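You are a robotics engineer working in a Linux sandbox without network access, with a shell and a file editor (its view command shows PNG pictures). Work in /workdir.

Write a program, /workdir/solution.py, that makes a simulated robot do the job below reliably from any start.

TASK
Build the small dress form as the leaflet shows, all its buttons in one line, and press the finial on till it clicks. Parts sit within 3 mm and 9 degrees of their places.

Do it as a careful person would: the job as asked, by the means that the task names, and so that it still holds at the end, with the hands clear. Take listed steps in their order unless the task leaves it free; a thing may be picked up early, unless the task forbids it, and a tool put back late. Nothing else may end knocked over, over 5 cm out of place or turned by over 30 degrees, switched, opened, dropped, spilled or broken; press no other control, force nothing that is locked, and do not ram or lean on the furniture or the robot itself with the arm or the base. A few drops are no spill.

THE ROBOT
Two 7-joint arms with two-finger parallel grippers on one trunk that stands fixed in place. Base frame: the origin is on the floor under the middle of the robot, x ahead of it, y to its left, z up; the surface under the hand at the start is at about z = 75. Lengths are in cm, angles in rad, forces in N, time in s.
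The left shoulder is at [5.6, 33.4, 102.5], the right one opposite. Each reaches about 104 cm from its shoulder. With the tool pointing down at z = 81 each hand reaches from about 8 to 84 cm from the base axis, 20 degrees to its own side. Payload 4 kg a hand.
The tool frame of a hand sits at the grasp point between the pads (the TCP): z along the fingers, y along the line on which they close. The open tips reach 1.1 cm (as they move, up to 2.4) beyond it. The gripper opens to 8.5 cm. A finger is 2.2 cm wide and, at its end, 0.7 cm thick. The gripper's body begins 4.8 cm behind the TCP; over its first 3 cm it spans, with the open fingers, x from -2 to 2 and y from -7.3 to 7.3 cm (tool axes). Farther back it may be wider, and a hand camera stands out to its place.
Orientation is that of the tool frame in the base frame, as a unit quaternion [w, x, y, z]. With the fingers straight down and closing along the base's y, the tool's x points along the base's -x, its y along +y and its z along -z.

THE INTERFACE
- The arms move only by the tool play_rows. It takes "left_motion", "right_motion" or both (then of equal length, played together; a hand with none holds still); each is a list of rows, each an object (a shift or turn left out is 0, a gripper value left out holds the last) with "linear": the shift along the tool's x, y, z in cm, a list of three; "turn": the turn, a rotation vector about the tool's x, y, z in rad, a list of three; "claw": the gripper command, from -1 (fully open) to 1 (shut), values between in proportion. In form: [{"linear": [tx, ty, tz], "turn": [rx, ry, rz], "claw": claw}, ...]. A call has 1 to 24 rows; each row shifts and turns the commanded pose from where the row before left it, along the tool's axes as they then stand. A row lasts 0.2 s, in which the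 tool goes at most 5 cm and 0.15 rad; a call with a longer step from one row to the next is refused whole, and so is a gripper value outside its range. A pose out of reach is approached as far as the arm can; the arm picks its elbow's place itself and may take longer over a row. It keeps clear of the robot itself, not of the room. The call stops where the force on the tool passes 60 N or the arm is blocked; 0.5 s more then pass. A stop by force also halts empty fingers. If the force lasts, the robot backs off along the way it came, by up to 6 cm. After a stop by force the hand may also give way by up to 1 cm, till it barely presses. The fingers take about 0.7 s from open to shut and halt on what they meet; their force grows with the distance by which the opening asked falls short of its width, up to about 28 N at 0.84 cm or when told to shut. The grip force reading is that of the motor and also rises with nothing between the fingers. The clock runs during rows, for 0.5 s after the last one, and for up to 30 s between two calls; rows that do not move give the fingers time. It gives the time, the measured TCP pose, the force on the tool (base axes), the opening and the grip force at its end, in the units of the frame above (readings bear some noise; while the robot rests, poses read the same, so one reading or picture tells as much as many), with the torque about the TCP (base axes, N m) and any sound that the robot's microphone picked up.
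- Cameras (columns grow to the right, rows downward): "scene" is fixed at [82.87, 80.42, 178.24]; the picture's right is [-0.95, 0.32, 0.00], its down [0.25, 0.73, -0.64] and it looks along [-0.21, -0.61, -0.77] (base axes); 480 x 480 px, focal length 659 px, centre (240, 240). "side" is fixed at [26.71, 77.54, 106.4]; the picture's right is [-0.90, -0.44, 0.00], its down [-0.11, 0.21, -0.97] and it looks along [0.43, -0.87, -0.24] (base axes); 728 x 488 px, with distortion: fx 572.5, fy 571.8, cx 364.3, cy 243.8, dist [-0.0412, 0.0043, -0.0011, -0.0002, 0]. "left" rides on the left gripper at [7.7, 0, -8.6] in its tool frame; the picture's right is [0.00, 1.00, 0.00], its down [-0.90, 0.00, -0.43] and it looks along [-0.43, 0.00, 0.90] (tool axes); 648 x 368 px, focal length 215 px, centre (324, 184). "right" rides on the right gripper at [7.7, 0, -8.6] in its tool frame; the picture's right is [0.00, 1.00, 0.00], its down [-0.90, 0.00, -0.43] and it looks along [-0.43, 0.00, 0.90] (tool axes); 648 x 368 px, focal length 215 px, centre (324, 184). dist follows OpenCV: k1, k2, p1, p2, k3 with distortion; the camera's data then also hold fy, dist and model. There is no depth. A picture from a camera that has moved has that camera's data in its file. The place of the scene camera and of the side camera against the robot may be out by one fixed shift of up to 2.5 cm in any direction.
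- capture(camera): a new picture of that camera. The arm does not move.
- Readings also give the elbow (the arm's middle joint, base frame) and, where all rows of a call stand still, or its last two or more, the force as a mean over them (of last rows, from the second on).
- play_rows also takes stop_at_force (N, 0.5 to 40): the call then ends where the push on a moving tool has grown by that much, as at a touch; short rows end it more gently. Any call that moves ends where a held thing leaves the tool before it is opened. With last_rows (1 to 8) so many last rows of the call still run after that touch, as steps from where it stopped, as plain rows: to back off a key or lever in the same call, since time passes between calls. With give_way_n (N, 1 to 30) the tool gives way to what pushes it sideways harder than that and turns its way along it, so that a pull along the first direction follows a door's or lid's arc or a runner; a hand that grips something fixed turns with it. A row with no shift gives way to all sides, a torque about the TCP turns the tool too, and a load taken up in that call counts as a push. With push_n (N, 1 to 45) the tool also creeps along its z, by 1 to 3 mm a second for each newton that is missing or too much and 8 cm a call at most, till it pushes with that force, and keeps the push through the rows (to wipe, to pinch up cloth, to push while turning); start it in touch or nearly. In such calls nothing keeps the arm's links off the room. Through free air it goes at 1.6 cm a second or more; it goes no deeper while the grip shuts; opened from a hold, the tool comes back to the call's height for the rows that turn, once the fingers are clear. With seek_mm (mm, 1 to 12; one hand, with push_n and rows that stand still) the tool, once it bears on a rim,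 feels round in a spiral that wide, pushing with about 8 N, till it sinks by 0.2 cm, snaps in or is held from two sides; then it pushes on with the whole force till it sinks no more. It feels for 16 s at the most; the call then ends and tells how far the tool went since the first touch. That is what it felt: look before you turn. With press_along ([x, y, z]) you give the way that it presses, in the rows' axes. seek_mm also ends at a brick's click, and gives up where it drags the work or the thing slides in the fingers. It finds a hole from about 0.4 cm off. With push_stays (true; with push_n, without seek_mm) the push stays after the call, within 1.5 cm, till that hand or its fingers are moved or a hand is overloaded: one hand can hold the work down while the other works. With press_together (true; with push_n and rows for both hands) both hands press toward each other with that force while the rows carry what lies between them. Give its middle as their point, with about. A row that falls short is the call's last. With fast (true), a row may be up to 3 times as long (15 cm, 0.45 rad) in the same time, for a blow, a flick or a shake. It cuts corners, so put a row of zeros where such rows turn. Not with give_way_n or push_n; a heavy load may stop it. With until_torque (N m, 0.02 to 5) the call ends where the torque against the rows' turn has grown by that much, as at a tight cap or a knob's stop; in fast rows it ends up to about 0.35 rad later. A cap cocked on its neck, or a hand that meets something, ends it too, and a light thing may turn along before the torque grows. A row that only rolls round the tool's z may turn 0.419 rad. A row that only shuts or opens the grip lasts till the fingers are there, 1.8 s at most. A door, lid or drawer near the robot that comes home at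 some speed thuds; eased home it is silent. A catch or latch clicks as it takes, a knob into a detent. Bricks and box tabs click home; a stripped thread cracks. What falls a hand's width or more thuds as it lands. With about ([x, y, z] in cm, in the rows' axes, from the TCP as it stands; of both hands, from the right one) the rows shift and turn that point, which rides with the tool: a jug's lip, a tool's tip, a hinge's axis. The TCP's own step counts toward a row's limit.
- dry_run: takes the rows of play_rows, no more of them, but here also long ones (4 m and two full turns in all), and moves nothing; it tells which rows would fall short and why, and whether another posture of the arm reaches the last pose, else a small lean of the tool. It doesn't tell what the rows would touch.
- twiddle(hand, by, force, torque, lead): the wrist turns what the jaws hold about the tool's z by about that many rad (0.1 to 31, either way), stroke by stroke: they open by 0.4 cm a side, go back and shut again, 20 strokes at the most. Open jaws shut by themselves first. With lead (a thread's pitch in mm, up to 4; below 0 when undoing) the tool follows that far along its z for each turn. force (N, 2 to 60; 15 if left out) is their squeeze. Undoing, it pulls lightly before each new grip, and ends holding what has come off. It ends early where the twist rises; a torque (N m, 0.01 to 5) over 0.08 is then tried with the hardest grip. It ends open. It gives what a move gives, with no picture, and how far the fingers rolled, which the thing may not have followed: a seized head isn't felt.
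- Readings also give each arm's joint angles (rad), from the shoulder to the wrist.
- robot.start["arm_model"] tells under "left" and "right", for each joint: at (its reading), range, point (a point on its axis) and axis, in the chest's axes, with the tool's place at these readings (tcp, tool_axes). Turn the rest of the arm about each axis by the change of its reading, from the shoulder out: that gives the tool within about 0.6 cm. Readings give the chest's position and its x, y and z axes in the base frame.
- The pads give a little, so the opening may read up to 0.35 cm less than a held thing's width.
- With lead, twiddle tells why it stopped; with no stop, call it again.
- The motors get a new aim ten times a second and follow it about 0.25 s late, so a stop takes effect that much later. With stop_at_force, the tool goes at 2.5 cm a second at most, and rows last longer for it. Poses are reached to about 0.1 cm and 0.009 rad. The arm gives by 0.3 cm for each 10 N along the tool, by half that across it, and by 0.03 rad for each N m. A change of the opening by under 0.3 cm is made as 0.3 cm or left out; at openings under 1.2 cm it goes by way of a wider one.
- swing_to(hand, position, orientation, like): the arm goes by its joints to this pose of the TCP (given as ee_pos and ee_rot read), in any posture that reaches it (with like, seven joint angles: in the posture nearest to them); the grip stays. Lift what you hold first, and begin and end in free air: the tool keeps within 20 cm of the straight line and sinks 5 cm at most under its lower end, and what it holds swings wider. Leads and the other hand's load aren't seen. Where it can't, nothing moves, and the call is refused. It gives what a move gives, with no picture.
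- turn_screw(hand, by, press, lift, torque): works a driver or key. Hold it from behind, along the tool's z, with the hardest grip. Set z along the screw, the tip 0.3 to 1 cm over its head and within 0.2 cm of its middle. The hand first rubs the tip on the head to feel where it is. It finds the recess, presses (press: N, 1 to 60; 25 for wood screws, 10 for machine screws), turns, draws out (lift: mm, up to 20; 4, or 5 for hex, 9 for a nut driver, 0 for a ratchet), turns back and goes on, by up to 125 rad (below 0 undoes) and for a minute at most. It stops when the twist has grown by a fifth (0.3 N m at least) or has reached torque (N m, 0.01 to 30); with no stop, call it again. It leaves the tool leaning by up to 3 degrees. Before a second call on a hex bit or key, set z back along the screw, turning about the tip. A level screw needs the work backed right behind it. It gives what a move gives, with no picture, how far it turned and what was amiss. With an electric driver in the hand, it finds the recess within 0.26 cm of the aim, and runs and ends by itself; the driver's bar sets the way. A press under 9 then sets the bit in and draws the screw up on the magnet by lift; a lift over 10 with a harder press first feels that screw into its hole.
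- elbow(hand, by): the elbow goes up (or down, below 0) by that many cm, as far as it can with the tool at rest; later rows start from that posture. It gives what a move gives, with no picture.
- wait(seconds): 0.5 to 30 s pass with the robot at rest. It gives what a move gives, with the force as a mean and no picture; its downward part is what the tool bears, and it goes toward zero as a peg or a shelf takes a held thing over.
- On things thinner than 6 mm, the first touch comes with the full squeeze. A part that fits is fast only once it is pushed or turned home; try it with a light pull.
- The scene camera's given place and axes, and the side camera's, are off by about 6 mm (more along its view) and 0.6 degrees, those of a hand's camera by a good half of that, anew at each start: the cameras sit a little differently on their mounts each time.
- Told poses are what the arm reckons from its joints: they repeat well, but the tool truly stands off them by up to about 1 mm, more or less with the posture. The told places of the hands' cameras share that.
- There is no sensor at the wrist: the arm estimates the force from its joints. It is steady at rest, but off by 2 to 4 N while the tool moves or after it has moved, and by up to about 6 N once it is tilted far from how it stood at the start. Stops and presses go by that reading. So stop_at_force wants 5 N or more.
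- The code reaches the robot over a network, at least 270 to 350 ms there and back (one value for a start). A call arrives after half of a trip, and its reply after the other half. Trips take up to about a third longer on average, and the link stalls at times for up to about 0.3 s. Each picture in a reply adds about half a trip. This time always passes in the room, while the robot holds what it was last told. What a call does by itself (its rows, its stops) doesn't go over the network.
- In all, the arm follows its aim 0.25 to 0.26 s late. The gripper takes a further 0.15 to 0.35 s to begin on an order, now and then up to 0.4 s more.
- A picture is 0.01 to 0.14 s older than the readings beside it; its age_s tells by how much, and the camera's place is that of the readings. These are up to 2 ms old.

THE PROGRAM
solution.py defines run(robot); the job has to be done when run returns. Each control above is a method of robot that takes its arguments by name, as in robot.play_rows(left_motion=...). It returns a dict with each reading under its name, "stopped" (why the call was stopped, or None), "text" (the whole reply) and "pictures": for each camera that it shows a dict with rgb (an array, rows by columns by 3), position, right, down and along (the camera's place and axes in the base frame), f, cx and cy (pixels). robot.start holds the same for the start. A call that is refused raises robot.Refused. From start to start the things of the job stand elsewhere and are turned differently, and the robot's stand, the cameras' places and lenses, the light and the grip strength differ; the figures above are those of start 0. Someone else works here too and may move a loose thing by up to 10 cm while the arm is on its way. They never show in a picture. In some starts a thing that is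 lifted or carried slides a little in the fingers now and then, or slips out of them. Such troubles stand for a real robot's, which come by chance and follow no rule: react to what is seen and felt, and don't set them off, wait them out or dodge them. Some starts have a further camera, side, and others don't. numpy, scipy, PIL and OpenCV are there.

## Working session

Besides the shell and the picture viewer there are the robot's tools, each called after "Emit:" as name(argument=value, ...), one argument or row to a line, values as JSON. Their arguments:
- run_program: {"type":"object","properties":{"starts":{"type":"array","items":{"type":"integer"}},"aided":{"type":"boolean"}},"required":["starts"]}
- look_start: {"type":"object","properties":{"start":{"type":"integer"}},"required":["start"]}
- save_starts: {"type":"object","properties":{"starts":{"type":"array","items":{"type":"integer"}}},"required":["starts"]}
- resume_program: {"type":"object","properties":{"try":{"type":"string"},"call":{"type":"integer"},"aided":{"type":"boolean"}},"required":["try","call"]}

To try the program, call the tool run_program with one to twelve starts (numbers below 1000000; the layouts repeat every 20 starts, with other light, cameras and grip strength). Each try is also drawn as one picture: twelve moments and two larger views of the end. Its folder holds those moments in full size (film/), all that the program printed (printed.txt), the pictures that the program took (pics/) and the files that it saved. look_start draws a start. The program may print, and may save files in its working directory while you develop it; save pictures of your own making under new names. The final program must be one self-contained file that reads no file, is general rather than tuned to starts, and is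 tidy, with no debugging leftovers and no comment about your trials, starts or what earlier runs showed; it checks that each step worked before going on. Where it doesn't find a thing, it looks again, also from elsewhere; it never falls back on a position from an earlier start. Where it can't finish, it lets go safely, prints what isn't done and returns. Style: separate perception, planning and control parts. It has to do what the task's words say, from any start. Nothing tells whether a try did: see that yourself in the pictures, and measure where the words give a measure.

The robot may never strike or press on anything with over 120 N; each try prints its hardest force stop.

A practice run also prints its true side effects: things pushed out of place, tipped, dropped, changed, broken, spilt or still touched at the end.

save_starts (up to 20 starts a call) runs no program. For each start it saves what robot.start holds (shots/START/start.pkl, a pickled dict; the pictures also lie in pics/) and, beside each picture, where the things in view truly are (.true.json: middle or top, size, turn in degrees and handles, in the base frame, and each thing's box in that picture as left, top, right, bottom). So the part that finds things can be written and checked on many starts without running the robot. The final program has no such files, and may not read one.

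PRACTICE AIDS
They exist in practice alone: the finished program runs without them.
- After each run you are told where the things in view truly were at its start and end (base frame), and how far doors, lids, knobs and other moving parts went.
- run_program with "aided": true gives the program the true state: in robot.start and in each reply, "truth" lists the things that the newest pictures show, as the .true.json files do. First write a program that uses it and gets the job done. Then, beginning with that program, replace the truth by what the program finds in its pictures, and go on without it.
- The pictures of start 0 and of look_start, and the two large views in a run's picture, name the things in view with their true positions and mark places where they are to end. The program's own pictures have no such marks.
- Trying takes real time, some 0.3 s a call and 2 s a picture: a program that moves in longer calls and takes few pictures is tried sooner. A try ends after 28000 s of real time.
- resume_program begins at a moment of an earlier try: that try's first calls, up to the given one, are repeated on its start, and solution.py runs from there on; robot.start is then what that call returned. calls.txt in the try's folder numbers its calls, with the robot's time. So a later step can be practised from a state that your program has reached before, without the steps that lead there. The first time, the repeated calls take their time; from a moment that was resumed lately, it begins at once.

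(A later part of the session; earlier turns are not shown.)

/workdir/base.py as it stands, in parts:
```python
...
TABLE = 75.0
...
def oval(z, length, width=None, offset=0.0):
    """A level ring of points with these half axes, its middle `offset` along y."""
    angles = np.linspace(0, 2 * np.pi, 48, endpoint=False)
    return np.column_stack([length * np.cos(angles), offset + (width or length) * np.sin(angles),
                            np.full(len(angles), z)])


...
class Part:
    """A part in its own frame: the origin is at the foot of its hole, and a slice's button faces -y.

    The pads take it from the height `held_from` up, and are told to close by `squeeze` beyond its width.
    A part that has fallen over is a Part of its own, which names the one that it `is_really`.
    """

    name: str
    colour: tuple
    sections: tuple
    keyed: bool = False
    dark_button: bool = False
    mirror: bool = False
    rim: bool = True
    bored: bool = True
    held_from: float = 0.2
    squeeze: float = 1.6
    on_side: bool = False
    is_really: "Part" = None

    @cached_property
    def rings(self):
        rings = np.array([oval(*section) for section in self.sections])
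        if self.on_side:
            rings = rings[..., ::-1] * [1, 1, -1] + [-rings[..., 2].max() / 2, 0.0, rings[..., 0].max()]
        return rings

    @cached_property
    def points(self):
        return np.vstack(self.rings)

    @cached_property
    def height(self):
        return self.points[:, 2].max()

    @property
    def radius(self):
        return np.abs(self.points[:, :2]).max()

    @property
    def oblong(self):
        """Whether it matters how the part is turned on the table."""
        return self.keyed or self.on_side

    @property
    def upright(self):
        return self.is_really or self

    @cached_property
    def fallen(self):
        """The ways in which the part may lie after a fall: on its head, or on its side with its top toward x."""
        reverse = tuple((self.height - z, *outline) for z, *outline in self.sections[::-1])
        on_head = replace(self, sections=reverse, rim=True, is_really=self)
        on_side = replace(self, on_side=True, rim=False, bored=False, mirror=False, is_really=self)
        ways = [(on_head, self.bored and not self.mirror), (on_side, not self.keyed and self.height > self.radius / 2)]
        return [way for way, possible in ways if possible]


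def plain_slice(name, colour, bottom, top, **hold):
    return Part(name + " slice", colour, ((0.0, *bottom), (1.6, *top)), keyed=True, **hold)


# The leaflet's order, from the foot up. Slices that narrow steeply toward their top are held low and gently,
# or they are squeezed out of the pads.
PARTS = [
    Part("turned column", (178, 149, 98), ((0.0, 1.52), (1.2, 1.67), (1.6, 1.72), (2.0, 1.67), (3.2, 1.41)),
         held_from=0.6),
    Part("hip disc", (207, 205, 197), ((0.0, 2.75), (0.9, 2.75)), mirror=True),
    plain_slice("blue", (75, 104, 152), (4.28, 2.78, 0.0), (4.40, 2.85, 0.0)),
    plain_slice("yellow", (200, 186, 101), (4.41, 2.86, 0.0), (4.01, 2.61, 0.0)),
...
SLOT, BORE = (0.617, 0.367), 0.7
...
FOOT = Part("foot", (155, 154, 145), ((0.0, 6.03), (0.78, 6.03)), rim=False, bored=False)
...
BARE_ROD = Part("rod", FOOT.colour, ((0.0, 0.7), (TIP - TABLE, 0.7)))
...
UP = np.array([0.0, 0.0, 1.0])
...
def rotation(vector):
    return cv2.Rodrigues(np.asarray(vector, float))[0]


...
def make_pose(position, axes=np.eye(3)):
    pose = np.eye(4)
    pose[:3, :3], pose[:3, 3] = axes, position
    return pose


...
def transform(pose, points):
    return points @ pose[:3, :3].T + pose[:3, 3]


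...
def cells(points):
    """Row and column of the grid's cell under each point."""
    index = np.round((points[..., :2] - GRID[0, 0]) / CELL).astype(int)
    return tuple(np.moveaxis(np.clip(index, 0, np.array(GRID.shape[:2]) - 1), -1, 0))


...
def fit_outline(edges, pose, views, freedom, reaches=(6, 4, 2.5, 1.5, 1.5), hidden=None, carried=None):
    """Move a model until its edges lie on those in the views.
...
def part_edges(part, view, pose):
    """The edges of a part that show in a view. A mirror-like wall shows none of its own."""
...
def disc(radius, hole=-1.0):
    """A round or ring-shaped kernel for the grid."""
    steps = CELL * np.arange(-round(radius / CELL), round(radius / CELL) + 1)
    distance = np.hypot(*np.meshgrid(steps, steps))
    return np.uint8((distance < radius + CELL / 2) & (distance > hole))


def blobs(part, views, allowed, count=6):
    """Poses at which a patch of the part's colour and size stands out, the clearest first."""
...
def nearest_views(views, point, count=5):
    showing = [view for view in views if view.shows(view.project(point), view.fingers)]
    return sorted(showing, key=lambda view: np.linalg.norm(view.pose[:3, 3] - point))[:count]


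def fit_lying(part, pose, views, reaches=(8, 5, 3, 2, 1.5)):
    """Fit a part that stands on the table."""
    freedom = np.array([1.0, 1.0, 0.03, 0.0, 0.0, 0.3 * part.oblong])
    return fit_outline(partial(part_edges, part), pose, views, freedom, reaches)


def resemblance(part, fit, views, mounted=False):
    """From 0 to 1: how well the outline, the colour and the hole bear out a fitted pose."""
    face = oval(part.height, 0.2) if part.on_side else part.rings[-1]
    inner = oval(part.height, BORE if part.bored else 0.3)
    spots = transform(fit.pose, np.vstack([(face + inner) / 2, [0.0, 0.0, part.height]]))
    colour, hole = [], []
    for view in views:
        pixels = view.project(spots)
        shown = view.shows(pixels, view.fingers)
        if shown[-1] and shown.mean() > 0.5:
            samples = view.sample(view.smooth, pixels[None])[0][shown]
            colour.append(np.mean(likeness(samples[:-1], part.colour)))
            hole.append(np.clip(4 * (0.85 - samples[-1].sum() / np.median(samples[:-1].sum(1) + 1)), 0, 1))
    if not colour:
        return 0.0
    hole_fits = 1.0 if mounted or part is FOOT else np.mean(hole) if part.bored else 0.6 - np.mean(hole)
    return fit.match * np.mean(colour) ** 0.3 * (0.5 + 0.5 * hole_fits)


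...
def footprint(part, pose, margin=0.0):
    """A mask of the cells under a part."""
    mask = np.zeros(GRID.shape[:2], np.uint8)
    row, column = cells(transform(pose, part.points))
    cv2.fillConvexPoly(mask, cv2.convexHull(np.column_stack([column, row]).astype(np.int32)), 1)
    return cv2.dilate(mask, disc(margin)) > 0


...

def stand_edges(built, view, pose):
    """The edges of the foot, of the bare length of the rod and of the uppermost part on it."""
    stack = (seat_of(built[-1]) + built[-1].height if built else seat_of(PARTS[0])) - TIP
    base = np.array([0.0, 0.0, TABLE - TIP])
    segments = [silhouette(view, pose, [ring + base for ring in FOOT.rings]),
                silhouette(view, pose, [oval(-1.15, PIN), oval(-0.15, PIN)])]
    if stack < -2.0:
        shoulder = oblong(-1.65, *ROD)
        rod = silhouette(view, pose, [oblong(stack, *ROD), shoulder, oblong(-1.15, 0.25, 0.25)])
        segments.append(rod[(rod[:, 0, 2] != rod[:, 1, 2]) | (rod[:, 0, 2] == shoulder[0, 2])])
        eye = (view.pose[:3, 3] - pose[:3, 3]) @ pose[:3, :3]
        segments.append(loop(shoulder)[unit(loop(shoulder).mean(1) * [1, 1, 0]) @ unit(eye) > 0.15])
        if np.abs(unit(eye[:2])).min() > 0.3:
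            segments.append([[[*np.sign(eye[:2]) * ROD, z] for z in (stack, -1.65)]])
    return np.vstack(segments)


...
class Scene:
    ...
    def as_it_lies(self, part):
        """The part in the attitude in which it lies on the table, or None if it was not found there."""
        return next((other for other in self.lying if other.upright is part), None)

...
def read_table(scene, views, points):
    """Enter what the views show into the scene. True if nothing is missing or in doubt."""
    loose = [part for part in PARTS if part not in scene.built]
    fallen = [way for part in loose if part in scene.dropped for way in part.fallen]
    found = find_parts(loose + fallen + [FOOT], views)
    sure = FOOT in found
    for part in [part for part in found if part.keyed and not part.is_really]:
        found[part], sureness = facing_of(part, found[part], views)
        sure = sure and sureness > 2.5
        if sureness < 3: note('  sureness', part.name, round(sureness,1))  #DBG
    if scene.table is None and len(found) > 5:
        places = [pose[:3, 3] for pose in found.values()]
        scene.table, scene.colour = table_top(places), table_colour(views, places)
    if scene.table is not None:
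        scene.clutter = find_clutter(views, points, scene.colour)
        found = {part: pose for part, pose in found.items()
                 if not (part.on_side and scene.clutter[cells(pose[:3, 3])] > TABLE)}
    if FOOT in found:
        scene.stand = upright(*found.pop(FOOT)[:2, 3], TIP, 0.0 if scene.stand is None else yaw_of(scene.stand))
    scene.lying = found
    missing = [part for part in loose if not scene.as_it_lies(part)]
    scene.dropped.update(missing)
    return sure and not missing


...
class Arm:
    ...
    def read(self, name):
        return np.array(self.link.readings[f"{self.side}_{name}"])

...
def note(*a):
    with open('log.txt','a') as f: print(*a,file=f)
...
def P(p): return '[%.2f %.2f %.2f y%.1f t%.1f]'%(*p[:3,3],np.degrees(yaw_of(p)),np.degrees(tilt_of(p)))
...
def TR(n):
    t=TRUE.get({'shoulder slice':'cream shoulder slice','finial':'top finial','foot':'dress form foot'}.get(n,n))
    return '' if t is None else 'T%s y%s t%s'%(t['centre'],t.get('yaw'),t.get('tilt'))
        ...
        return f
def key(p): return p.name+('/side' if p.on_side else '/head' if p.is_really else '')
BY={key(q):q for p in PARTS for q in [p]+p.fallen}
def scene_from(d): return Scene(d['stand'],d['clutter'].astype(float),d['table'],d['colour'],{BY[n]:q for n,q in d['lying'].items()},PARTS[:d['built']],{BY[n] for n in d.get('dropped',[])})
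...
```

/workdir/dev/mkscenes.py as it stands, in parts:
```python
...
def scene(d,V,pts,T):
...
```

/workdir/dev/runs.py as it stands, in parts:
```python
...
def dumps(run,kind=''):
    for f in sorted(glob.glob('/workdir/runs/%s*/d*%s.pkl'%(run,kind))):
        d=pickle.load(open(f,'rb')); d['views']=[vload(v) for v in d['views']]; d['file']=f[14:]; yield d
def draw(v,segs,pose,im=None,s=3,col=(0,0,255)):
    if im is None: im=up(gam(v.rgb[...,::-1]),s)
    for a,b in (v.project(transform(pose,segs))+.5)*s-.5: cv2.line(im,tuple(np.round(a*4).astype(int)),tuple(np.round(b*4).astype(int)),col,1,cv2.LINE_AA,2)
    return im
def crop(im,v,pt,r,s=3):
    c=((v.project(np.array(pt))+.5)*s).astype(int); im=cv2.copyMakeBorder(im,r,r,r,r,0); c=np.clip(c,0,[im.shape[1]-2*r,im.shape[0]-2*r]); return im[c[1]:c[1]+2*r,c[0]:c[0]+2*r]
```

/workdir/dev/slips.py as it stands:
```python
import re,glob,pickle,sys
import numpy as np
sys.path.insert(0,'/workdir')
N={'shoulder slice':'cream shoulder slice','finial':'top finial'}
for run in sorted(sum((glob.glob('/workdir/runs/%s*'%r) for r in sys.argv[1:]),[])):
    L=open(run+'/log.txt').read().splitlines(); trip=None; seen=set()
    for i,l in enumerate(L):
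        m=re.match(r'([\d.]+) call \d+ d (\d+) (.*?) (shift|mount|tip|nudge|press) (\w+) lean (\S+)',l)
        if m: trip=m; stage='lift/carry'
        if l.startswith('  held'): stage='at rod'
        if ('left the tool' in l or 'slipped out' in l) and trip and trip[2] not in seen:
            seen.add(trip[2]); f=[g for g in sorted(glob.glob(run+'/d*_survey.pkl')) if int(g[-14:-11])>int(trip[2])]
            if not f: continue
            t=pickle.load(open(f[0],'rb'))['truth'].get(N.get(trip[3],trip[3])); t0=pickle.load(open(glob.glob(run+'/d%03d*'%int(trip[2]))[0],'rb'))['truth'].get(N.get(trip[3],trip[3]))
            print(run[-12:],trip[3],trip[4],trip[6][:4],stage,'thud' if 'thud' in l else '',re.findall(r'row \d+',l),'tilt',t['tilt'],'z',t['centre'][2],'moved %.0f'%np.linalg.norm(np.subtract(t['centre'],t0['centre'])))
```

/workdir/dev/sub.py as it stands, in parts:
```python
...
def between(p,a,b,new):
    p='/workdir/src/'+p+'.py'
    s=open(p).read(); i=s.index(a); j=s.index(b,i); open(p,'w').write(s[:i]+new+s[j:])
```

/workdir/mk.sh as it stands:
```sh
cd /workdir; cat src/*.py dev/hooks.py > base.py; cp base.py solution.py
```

```bash
cd /workdir && cp -r src /tmp/src_028 && python - <<'E'
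from dev.sub import *
# ---- shapes
sub('10_shapes','''    A part that has fallen over is a Part of its own, which names the one that it `is_really`.
''','''    A part that has fallen over is a Part of its own, which names the one that it `is_really`. Unless it lies
    on its head, its frame stays level on the table and `attitude` is the pose of its body in that frame.
''')
between('10_shapes','    on_side: bool = False','    @cached_property\n    def points','''    is_really: "Part" = None
    attitude: np.ndarray = None
    on_side: bool = False

    @cached_property
    def rings(self):
        rings = np.array([oval(*section) for section in self.sections])
        return rings if self.attitude is None else transform(self.attitude, rings)

''')
between('10_shapes','    @property\n    def oblong(self)','def plain_slice','''    @property
    def oblong(self):
        """Whether it matters how the part is turned on the table."""
        return self.keyed or self.attitude is not None

    @property
    def askew(self):
        """Whether the part stands on its edge or leans on something."""
        return self.attitude is not None and not self.on_side

    @property
    def upright(self):
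        return self.is_really or self

    def tilted(self, attitude, **changes):
        """The part in another attitude, in which only its outline is looked for."""
        return replace(self, is_really=self, attitude=attitude, rim=False, bored=False, mirror=False, **changes)

    @cached_property
    def fallen(self):
        """The ways in which a fallen part may rest on the table: on its head, or on its side with its top toward x."""
        reverse = tuple((self.height - z, *outline) for z, *outline in self.sections[::-1])
        on_head = replace(self, sections=reverse, rim=True, is_really=self)
        toppled = make_pose([-self.height / 2, 0.0, self.radius], rotation([0.0, np.pi / 2, 0.0]))
        on_side = self.tilted(toppled, on_side=True)
        ways = [(on_head, self.bored and not self.mirror), (on_side, not self.keyed and self.height > self.radius / 2)]
        return [way for way, possible in ways if possible]


''')
# ---- finding
between('33_find','    face = oval(part.height, 0.2)','    colour, hole = [], []','''    level = part.points[:, 2].mean() if part.askew else part.height
    face = part.rings[-1] if part.attitude is None else oval(level, 0.2)
    inner = oval(level, BORE if part.bored else 0.3)
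    spots = transform(fit.pose, np.vstack([(face + inner) / 2, [0.0, 0.0, level]]))
''')
sub('33_find','if mounted or part is FOOT else','if mounted or part is FOOT or part.askew else')
sub('33_find','def stand_edges(','''def askew_fits(part, blob, views):
    """Fits of a part's outline to a blob with the part free to tilt, each as (the part as it lies, its fit)."""
    middle = make_pose(-part.points.mean(0))
    edges, freedom = partial(part_edges, part.tilted(middle)), np.array([1.0, 1.0, 1.0, 0.4, 0.4, 0.3 * part.keyed])
    yaws = (0.0, np.pi) if part.keyed else np.arange(6) * np.pi / 3
    for yaw, roll in itertools.product(yaws, (0.3, 1.0, 1.7, 2.4, 3.0)):
        start = blob @ make_pose(1.7 * UP, rotation(yaw * UP) @ rotation([roll, 0.0, 0.0]))
        fit = fit_outline(edges, start, views, freedom, (10, 8, 5, 3, 2, 1.5))
        along = fit.pose[:2, 0 if part.keyed else 2]
        frame = upright(*fit.pose[:2, 3], TABLE, np.arctan2(along[1], along[0]))
        attitude = np.linalg.inv(frame) @ fit.pose @ middle
        heights = transform(attitude, part.points)[:, 2]
        if -0.4 < heights.min() < 2.5:
            held_from = max(heights.min() + 0.2, heights.mean() - 0.8)
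            yield part.tilted(attitude, held_from=held_from, squeeze=2.0), replace(fit, pose=frame)


def reconsider(part, found, views, table):
    """The found parts, with this fallen one as lying askew if that explains the views clearly better."""
    others = {other: pose for other, pose in found.items() if other.upright is not part}
    match = max([0.4] + [fit_lying(way, pose, nearest_views(views, pose[:3, 3]), (1.5,)).match
                         for way, pose in found.items() if way not in others])
    allowed = cv2.dilate(np.uint8(table), disc(12.0)) > 0
    for other, pose in others.items():
        allowed &= ~footprint(BARE_ROD if other is FOOT else other, pose)
    options = []
    for blob in blobs(replace(part, rim=False, bored=False), views, allowed, 3) if match < 0.7 else ():
        near = nearest_views(views, blob[:3, 3] + UP, 7)
        options += [(resemblance(way, fit, near), way, fit) for way, fit in askew_fits(part, blob, near)
                    if len(near) > 2 and fit.match > match + 0.15]
    score, way, fit = max(options, key=itemgetter(0), default=(0.0, None, None))
    note('    askew?', part.name, round(match,2), round(score,2), fit and (round(fit.match,2), P(fit.pose @ way.attitude)), TR(part.name))  #DBG
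    return {**others, way: fit.pose} if score > 0.45 else found


def stand_edges(''')
sub('33_find','''                 if not (part.on_side and scene.clutter[cells(pose[:3, 3])] > TABLE)}
''','''                 if not (part.on_side and scene.clutter[cells(pose[:3, 3])] > TABLE)}
        for part in filter(scene.dropped.__contains__, loose):
            found = reconsider(part, found, views, scene.table)
''')
h=open('dev/hooks.py').read()
h=h.replace("def key(p): return p.name+","def key(p): return (p.name,tuple(p.attitude.ravel()),p.held_from) if p.askew else p.name+")
h=h.replace("BY={key(q):q for p in PARTS for q in [p]+p.fallen}","class _BY(dict):\n    def __missing__(s,k): return s[k[0]].tilted(np.reshape(k[1],(4,4)),held_from=k[2],squeeze=2.0)\nBY=_BY({key(q):q for p in PARTS for q in [p]+p.fallen})")
open('dev/hooks.py','w').write(h)
E
sed -i 's/for part in filter(scene.dropped.__contains__, loose):/for part in dropped:/; s/    fallen = \[way for part in loose if part in scene.dropped for way in part.fallen\]/    dropped = [part for part in loose if part in scene.dropped]/; s/found = find_parts(loose + fallen + \[FOOT\], views)/found = find_parts(loose + [way for part in dropped for way in part.fallen] + [FOOT], views)/' src/33_find.py; sh mk.sh; cat > t.py <<'E'
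from dev.runs import *
import base; base.note=print
ims=[]
for run in ['028_start106','028_start111']:
  for d in list(dumps(run,'survey'))[-2:]:
   for n in (12,24):
    sc=scene_from(d); base.TRUE.update(d['truth']); t0=time.time(); V=d['views'][:n]
    print(d['file'],n,read_table(sc,V,np.vstack(d['points'])),round(time.time()-t0,1))
    p=sc.as_it_lies(BY['shoulder slice'])
    if p:
        pose=sc.lying[p]; c=pose[:3,3]+1.5*UP
        ims.append(np.hstack([cv2.resize(crop(draw(v,part_edges(p,v,pose),pose),v,c,130),(200,200)) for v in nearest_views(V,c,7)]))
cv2.imwrite('v.png',np.vstack(ims[::2]))
E
python t.py
```

```text
    askew? shoulder slice 0.4 0.0 None T[86.7, 14.6, 76.6] y89.0 t121
028_start106/d095_survey.pkl 12 False 4.2
    askew? shoulder slice 0.4 0.0 None T[86.7, 14.6, 76.6] y89.0 t121
028_start106/d095_survey.pkl 24 False 6.0
    askew? shoulder slice 0.4 0.0 None T[86.7, 14.6, 76.6] y89.0 t121
028_start106/d098_survey.pkl 12 False 3.8
    askew? shoulder slice 0.4 0.0 None T[86.7, 14.6, 76.6] y89.0 t121
028_start106/d098_survey.pkl 24 False 5.8
    askew? shoulder slice 0.4 0.81 (np.float64(0.89), '[65.58 23.17 76.88 y26.1 t106.5]') T[66.0, 22.2, 76.7] y26.0 t106
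028_start111/d086_survey.pkl 12 True 3.6
    askew? shoulder slice 0.4 0.94 (np.float64(0.99), '[65.59 23.15 76.88 y26.3 t107.1]') T[66.0, 22.2, 76.7] y26.0 t106
028_start111/d086_survey.pkl 24 True 5.6
    askew? shoulder slice 0.4 0.83 (np.float64(0.9), '[65.57 23.17 76.91 y26.1 t106.4]') T[66.0, 22.2, 76.7] y26.0 t106
028_start111/d089_survey.pkl 12 True 3.4
    askew? shoulder slice 0.4 0.95 (np.float64(0.98), '[65.60 23.16 76.88 y26.1 t107.2]') T[66.0, 22.2, 76.7] y26.0 t106
028_start111/d089_survey.pkl 24 True 5.6
```

```bash
cd /workdir && wc -l src/*.py && cat src/00_head.py src/10_shapes.py src/20_geometry.py
```

```text
   24 src/00_head.py
  162 src/10_shapes.py
   98 src/20_geometry.py
  111 src/30_camera.py
   84 src/32_fit.py
  381 src/33_find.py
   85 src/40_chain.py
  483 src/42_plan.py
  140 src/50_arm.py
  340 src/60_job.py
 1908 total
"""Build the small dress form: thread its parts onto the rod in the leaflet's order and press the finial home.

The hands' cameras survey the table, and the outline of each part is fitted to their pictures. A part that lies
awkwardly is first set down where, and as, a leaning hand can take it. That hand sights the rod and the held part,
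runs the part down the rod by touch, lets go and looks whether it sits there. All slices go on with their buttons
to the same side. After a setback the part is put back, the table is surveyed anew and the step is planned again.
"""

import itertools
import re
from collections import Counter
from contextlib import contextmanager, suppress
from dataclasses import dataclass, field, replace
from functools import cached_property, lru_cache, partial
from operator import itemgetter

import cv2
import numpy as np
from scipy import ndimage
from scipy.optimize import least_squares
from scipy.spatial.distance import cdist
from scipy.spatial.transform import Rotation

TABLE = 75.0


# ======================================================================================
# What the parts, the stand and the hand look like.
# ======================================================================================

def oval(z, length, width=None, offset=0.0):
    """A level ring of points with these half axes, its middle `offset` along y."""
    angles = np.linspace(0, 2 * np.pi, 48, endpoint=False)
    return np.column_stack([length * np.cos(angles), offset + (width or length) * np.sin(angles),
                            np.full(len(angles), z)])


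def oblong(z, length, width):
    return np.array([[length, width, z], [-length, width, z], [-length, -width, z], [length, -width, z]])


@dataclass(frozen=True, eq=False)
class Part:
    """A part in its own frame: the origin is at the foot of its hole, and a slice's button faces -y.

    The pads take it from the height `held_from` up, and are told to close by `squeeze` beyond its width.
    A part that has fallen over is a Part of its own, which names the one that it `is_really`. Unless it lies
    on its head, its frame stays level on the table and `attitude` is the pose of its body in that frame.
    """

    name: str
    colour: tuple
    sections: tuple
    keyed: bool = False
    dark_button: bool = False
    mirror: bool = False
    rim: bool = True
    bored: bool = True
    held_from: float = 0.2
    squeeze: float = 1.6
    is_really: "Part" = None
    attitude: np.ndarray = None
    on_side: bool = False

    @cached_property
    def rings(self):
        rings = np.array([oval(*section) for section in self.sections])
        return rings if self.attitude is None else transform(self.attitude, rings)

    @cached_property
    def points(self):
        return np.vstack(self.rings)

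    @cached_property
    def height(self):
        return self.points[:, 2].max()

    @property
    def radius(self):
        return np.abs(self.points[:, :2]).max()

    @property
    def oblong(self):
        """Whether it matters how the part is turned on the table."""
        return self.keyed or self.attitude is not None

    @property
    def askew(self):
        """Whether the part stands on its edge or leans on something."""
        return self.attitude is not None and not self.on_side

    @property
    def upright(self):
        return self.is_really or self

    def tilted(self, attitude, **changes):
        """The part in another attitude, in which only its outline is looked for."""
        return replace(self, is_really=self, attitude=attitude, rim=False, bored=False, mirror=False, **changes)

    @cached_property
    def fallen(self):
        """The ways in which a fallen part may rest on the table: on its head, or on its side with its top toward x."""
        reverse = tuple((self.height - z, *outline) for z, *outline in self.sections[::-1])
        on_head = replace(self, sections=reverse, rim=True, is_really=self)
        toppled = make_pose([-self.height / 2, 0.0, self.radius], rotation([0.0, np.pi / 2, 0.0]))
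        on_side = self.tilted(toppled, on_side=True)
        ways = [(on_head, self.bored and not self.mirror), (on_side, not self.keyed and self.height > self.radius / 2)]
        return [way for way, possible in ways if possible]


def plain_slice(name, colour, bottom, top, **hold):
    return Part(name + " slice", colour, ((0.0, *bottom), (1.6, *top)), keyed=True, **hold)


# The leaflet's order, from the foot up. Slices that narrow steeply toward their top are held low and gently,
# or they are squeezed out of the pads.
PARTS = [
    Part("turned column", (178, 149, 98), ((0.0, 1.52), (1.2, 1.67), (1.6, 1.72), (2.0, 1.67), (3.2, 1.41)),
         held_from=0.6),
    Part("hip disc", (207, 205, 197), ((0.0, 2.75), (0.9, 2.75)), mirror=True),
    plain_slice("blue", (75, 104, 152), (4.28, 2.78, 0.0), (4.40, 2.85, 0.0)),
    plain_slice("yellow", (200, 186, 101), (4.41, 2.86, 0.0), (4.01, 2.61, 0.0)),
    plain_slice("green", (97, 130, 78), (4.03, 2.62, 0.0), (3.28, 2.23, 0.0), held_from=0.05, squeeze=1.0),
    plain_slice("pink", (197, 164, 164), (3.29, 2.24, 0.0), (2.97, 2.08, 0.0)),
    plain_slice("purple", (133, 93, 139), (2.95, 2.06, 0.0), (3.49, 2.49, -0.3)),
    plain_slice("orange", (191, 137, 71), (3.46, 2.46, -0.3), (3.97, 2.83, -0.6)),
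    plain_slice("teal", (103, 169, 165), (3.99, 2.85, -0.6), (4.20, 2.38, -0.2), held_from=0.05, squeeze=1.25),
    plain_slice("red", (169, 67, 61), (4.20, 2.40, -0.2), (4.50, 1.87, 0.0), held_from=0.05, squeeze=0.85),
    Part("shoulder slice", (202, 195, 170), ((0.0, 4.52, 1.91), (0.92, 4.52, 1.83), (2.1, 1.61, 1.31)),
         keyed=True, dark_button=True, rim=False),
    Part("neck piece", (194, 186, 163), ((0.0, 1.31), (1.4, 1.17))),
    Part("neck ring", (197, 175, 74), ((0.0, 1.53), (0.9, 1.53)), mirror=True),
    Part("finial", (163, 126, 77), ((0.0, 1.14), (1.75, 1.22), (2.3, 0.84), (2.7, 0.28)),
         rim=False, bored=False, held_from=0.5),
]
FINIAL = PARTS[-1]
SLOT, BORE = (0.617, 0.367), 0.7

# The stand's frame is at the tip of its rod, with x along the rod's wide side.
TIP = TABLE + 24.5
FOOT = Part("foot", (155, 154, 145), ((0.0, 6.03), (0.78, 6.03)), rim=False, bored=False)
HUB = Part("hub", FOOT.colour, ((0.0, 4.0), (2.0, 4.0)))
BARE_ROD = Part("rod", FOOT.colour, ((0.0, 0.7), (TIP - TABLE, 0.7)))
ROD, PIN = (0.6, 0.345), 0.235


def seat_of(part):
    """The height at which the part's underside belongs."""
    return TABLE + 2.0 + sum(below.height for below in PARTS[:PARTS.index(part)])


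def fingertip(opening):
    """How far the fingertips reach beyond the tool's point at this opening."""
    return np.sqrt(5.715 ** 2 - (opening / 2 - 0.49) ** 2) - 3.22


def finger_solids(opening):
    """The fingers and the palm as convex clouds of corner points, in the tool's frame."""
    half, tip = opening / 2, fingertip(opening)
    knuckle = max(6.4, half + 3.1)
    pad = [(half, tip), (half + 0.75, tip), (half + 1.5, tip - 3.8), (half, tip - 3.8)]
    links = [(half, tip - 3.8), (half + 1.6, tip - 3.3), (half + 3.1, tip - 4.6), (knuckle, -6.0),
             (knuckle, -9.0), (0.5, -9.0), (0.5, -7.0)]
    palm = [(0.0, -4.8), (3.0, -4.8), (3.8, -8.0), (0.0, -8.0)]
    return [np.array([(x, side * y, z) for y, z in profile for x in (-depth, depth)])
            for profile, depth in ((pad, 1.1), (links, 2.0), (palm, 2.0)) for side in (-1, 1)]


def hand_solids(opening):
    """The whole hand up to the wrist: fingers, body, cameras and the box on its back."""
    boxes = [((3.0, 9.7), (-2.3, 2.3), (-12.0, -7.0)), ((3.0, 7.5), (-4.7, 4.7), (-19.0, -13.0)),
             ((-6.0, -3.0), (-2.5, 2.5), (-11.5, -7.5))]
    body = np.vstack([oval(-7.5, 4.2)[::6], oval(-36.0, 5.0)[::6]])
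    return finger_solids(opening) + [np.array(list(itertools.product(*box))) for box in boxes] + [body]


def filled(solids):
    """Points about a centimetre apart on the edges of convex solids and across them."""
    points = np.vstack([np.linspace(a, b, int(np.linalg.norm(b - a)) + 2)
                        for solid in solids for a, b in itertools.combinations(solid, 2)])
    return points[np.unique(np.round(points / [0.7, 0.7, 0.9]), axis=0, return_index=True)[1]]


@lru_cache(maxsize=None)
def hand_points(opening):
    return filled(hand_solids(opening))


# ======================================================================================
# Geometry. A pose is a 4 x 4 matrix; lengths are in cm and angles in rad.
# ======================================================================================

UP = np.array([0.0, 0.0, 1.0])
FINGERS_DOWN = np.diag([-1.0, 1.0, -1.0])


def wrap(angle):
    return (angle + np.pi) % (2 * np.pi) - np.pi


def unit(vectors):
    return vectors / np.maximum(np.linalg.norm(vectors, axis=-1, keepdims=True), 1e-12)


def heading(yaw):
    return np.array([np.cos(yaw), np.sin(yaw), 0.0])


def rotation(vector):
    return cv2.Rodrigues(np.asarray(vector, float))[0]


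def rotation_vector(matrix):
    return Rotation.from_matrix(matrix).as_rotvec()


def make_pose(position, axes=np.eye(3)):
    pose = np.eye(4)
    pose[:3, :3], pose[:3, 3] = axes, position
    return pose


def upright(x, y, z, yaw=0.0):
    return make_pose([x, y, z], rotation(yaw * UP))


def hand_axes(yaw, lean=0.0):
    """Tool axes with the wrist leaning toward `yaw` and the camera on the upper side."""
    return rotation(yaw * UP) @ rotation([0.0, lean, 0.0]) @ FINGERS_DOWN


def shifted(pose, shift):
    return make_pose(pose[:3, 3] + shift, pose[:3, :3])


def around(pose, distance):
    """The pose and four more at this distance from it on its level."""
    return [pose] + [shifted(pose, distance * heading(yaw)) for yaw in np.arange(4) * np.pi / 2]


def at_height(pose, z):
    return shifted(pose, (z - pose[2, 3]) * UP)


def nudged(pose, step):
    """The pose moved by a shift (first three values) and a turn (last three) in its own axes."""
    return pose @ make_pose(step[:3], rotation(step[3:]))


def transform(pose, points):
    return points @ pose[:3, :3].T + pose[:3, 3]


def yaw_of(pose):
    return np.arctan2(pose[1, 0] - pose[0, 1], pose[0, 0] + pose[1, 1])


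def gap_between(a, b):
    """Distance and angle between two poses."""
    return (np.linalg.norm(a[:3, 3] - b[:3, 3]),
            np.linalg.norm(rotation_vector(a[:3, :3].T @ b[:3, :3])))


def interpolate(start, waypoints, step, turn):
    """Poses along straight lines through the waypoints, at most `step` and `turn` apart."""
    poses = []
    for goal in waypoints:
        shift = goal[:3, 3] - start[:3, 3]
        spin = rotation_vector(start[:3, :3].T @ goal[:3, :3])
        count = int(np.ceil(max(np.linalg.norm(shift) / step, np.linalg.norm(spin) / turn, 1)))
        poses += [make_pose(start[:3, 3] + share * shift, start[:3, :3] @ rotation(share * spin))
                  for share in np.arange(1, count + 1) / count]
        start = goal
    return poses


CELL = 0.3
GRID = np.stack(np.meshgrid(np.arange(25, 105, CELL), np.arange(-66, 66, CELL), indexing="ij"), -1)


def cells(points):
    """Row and column of the grid's cell under each point."""
    index = np.round((points[..., :2] - GRID[0, 0]) / CELL).astype(int)
    return tuple(np.moveaxis(np.clip(index, 0, np.array(GRID.shape[:2]) - 1), -1, 0))
```

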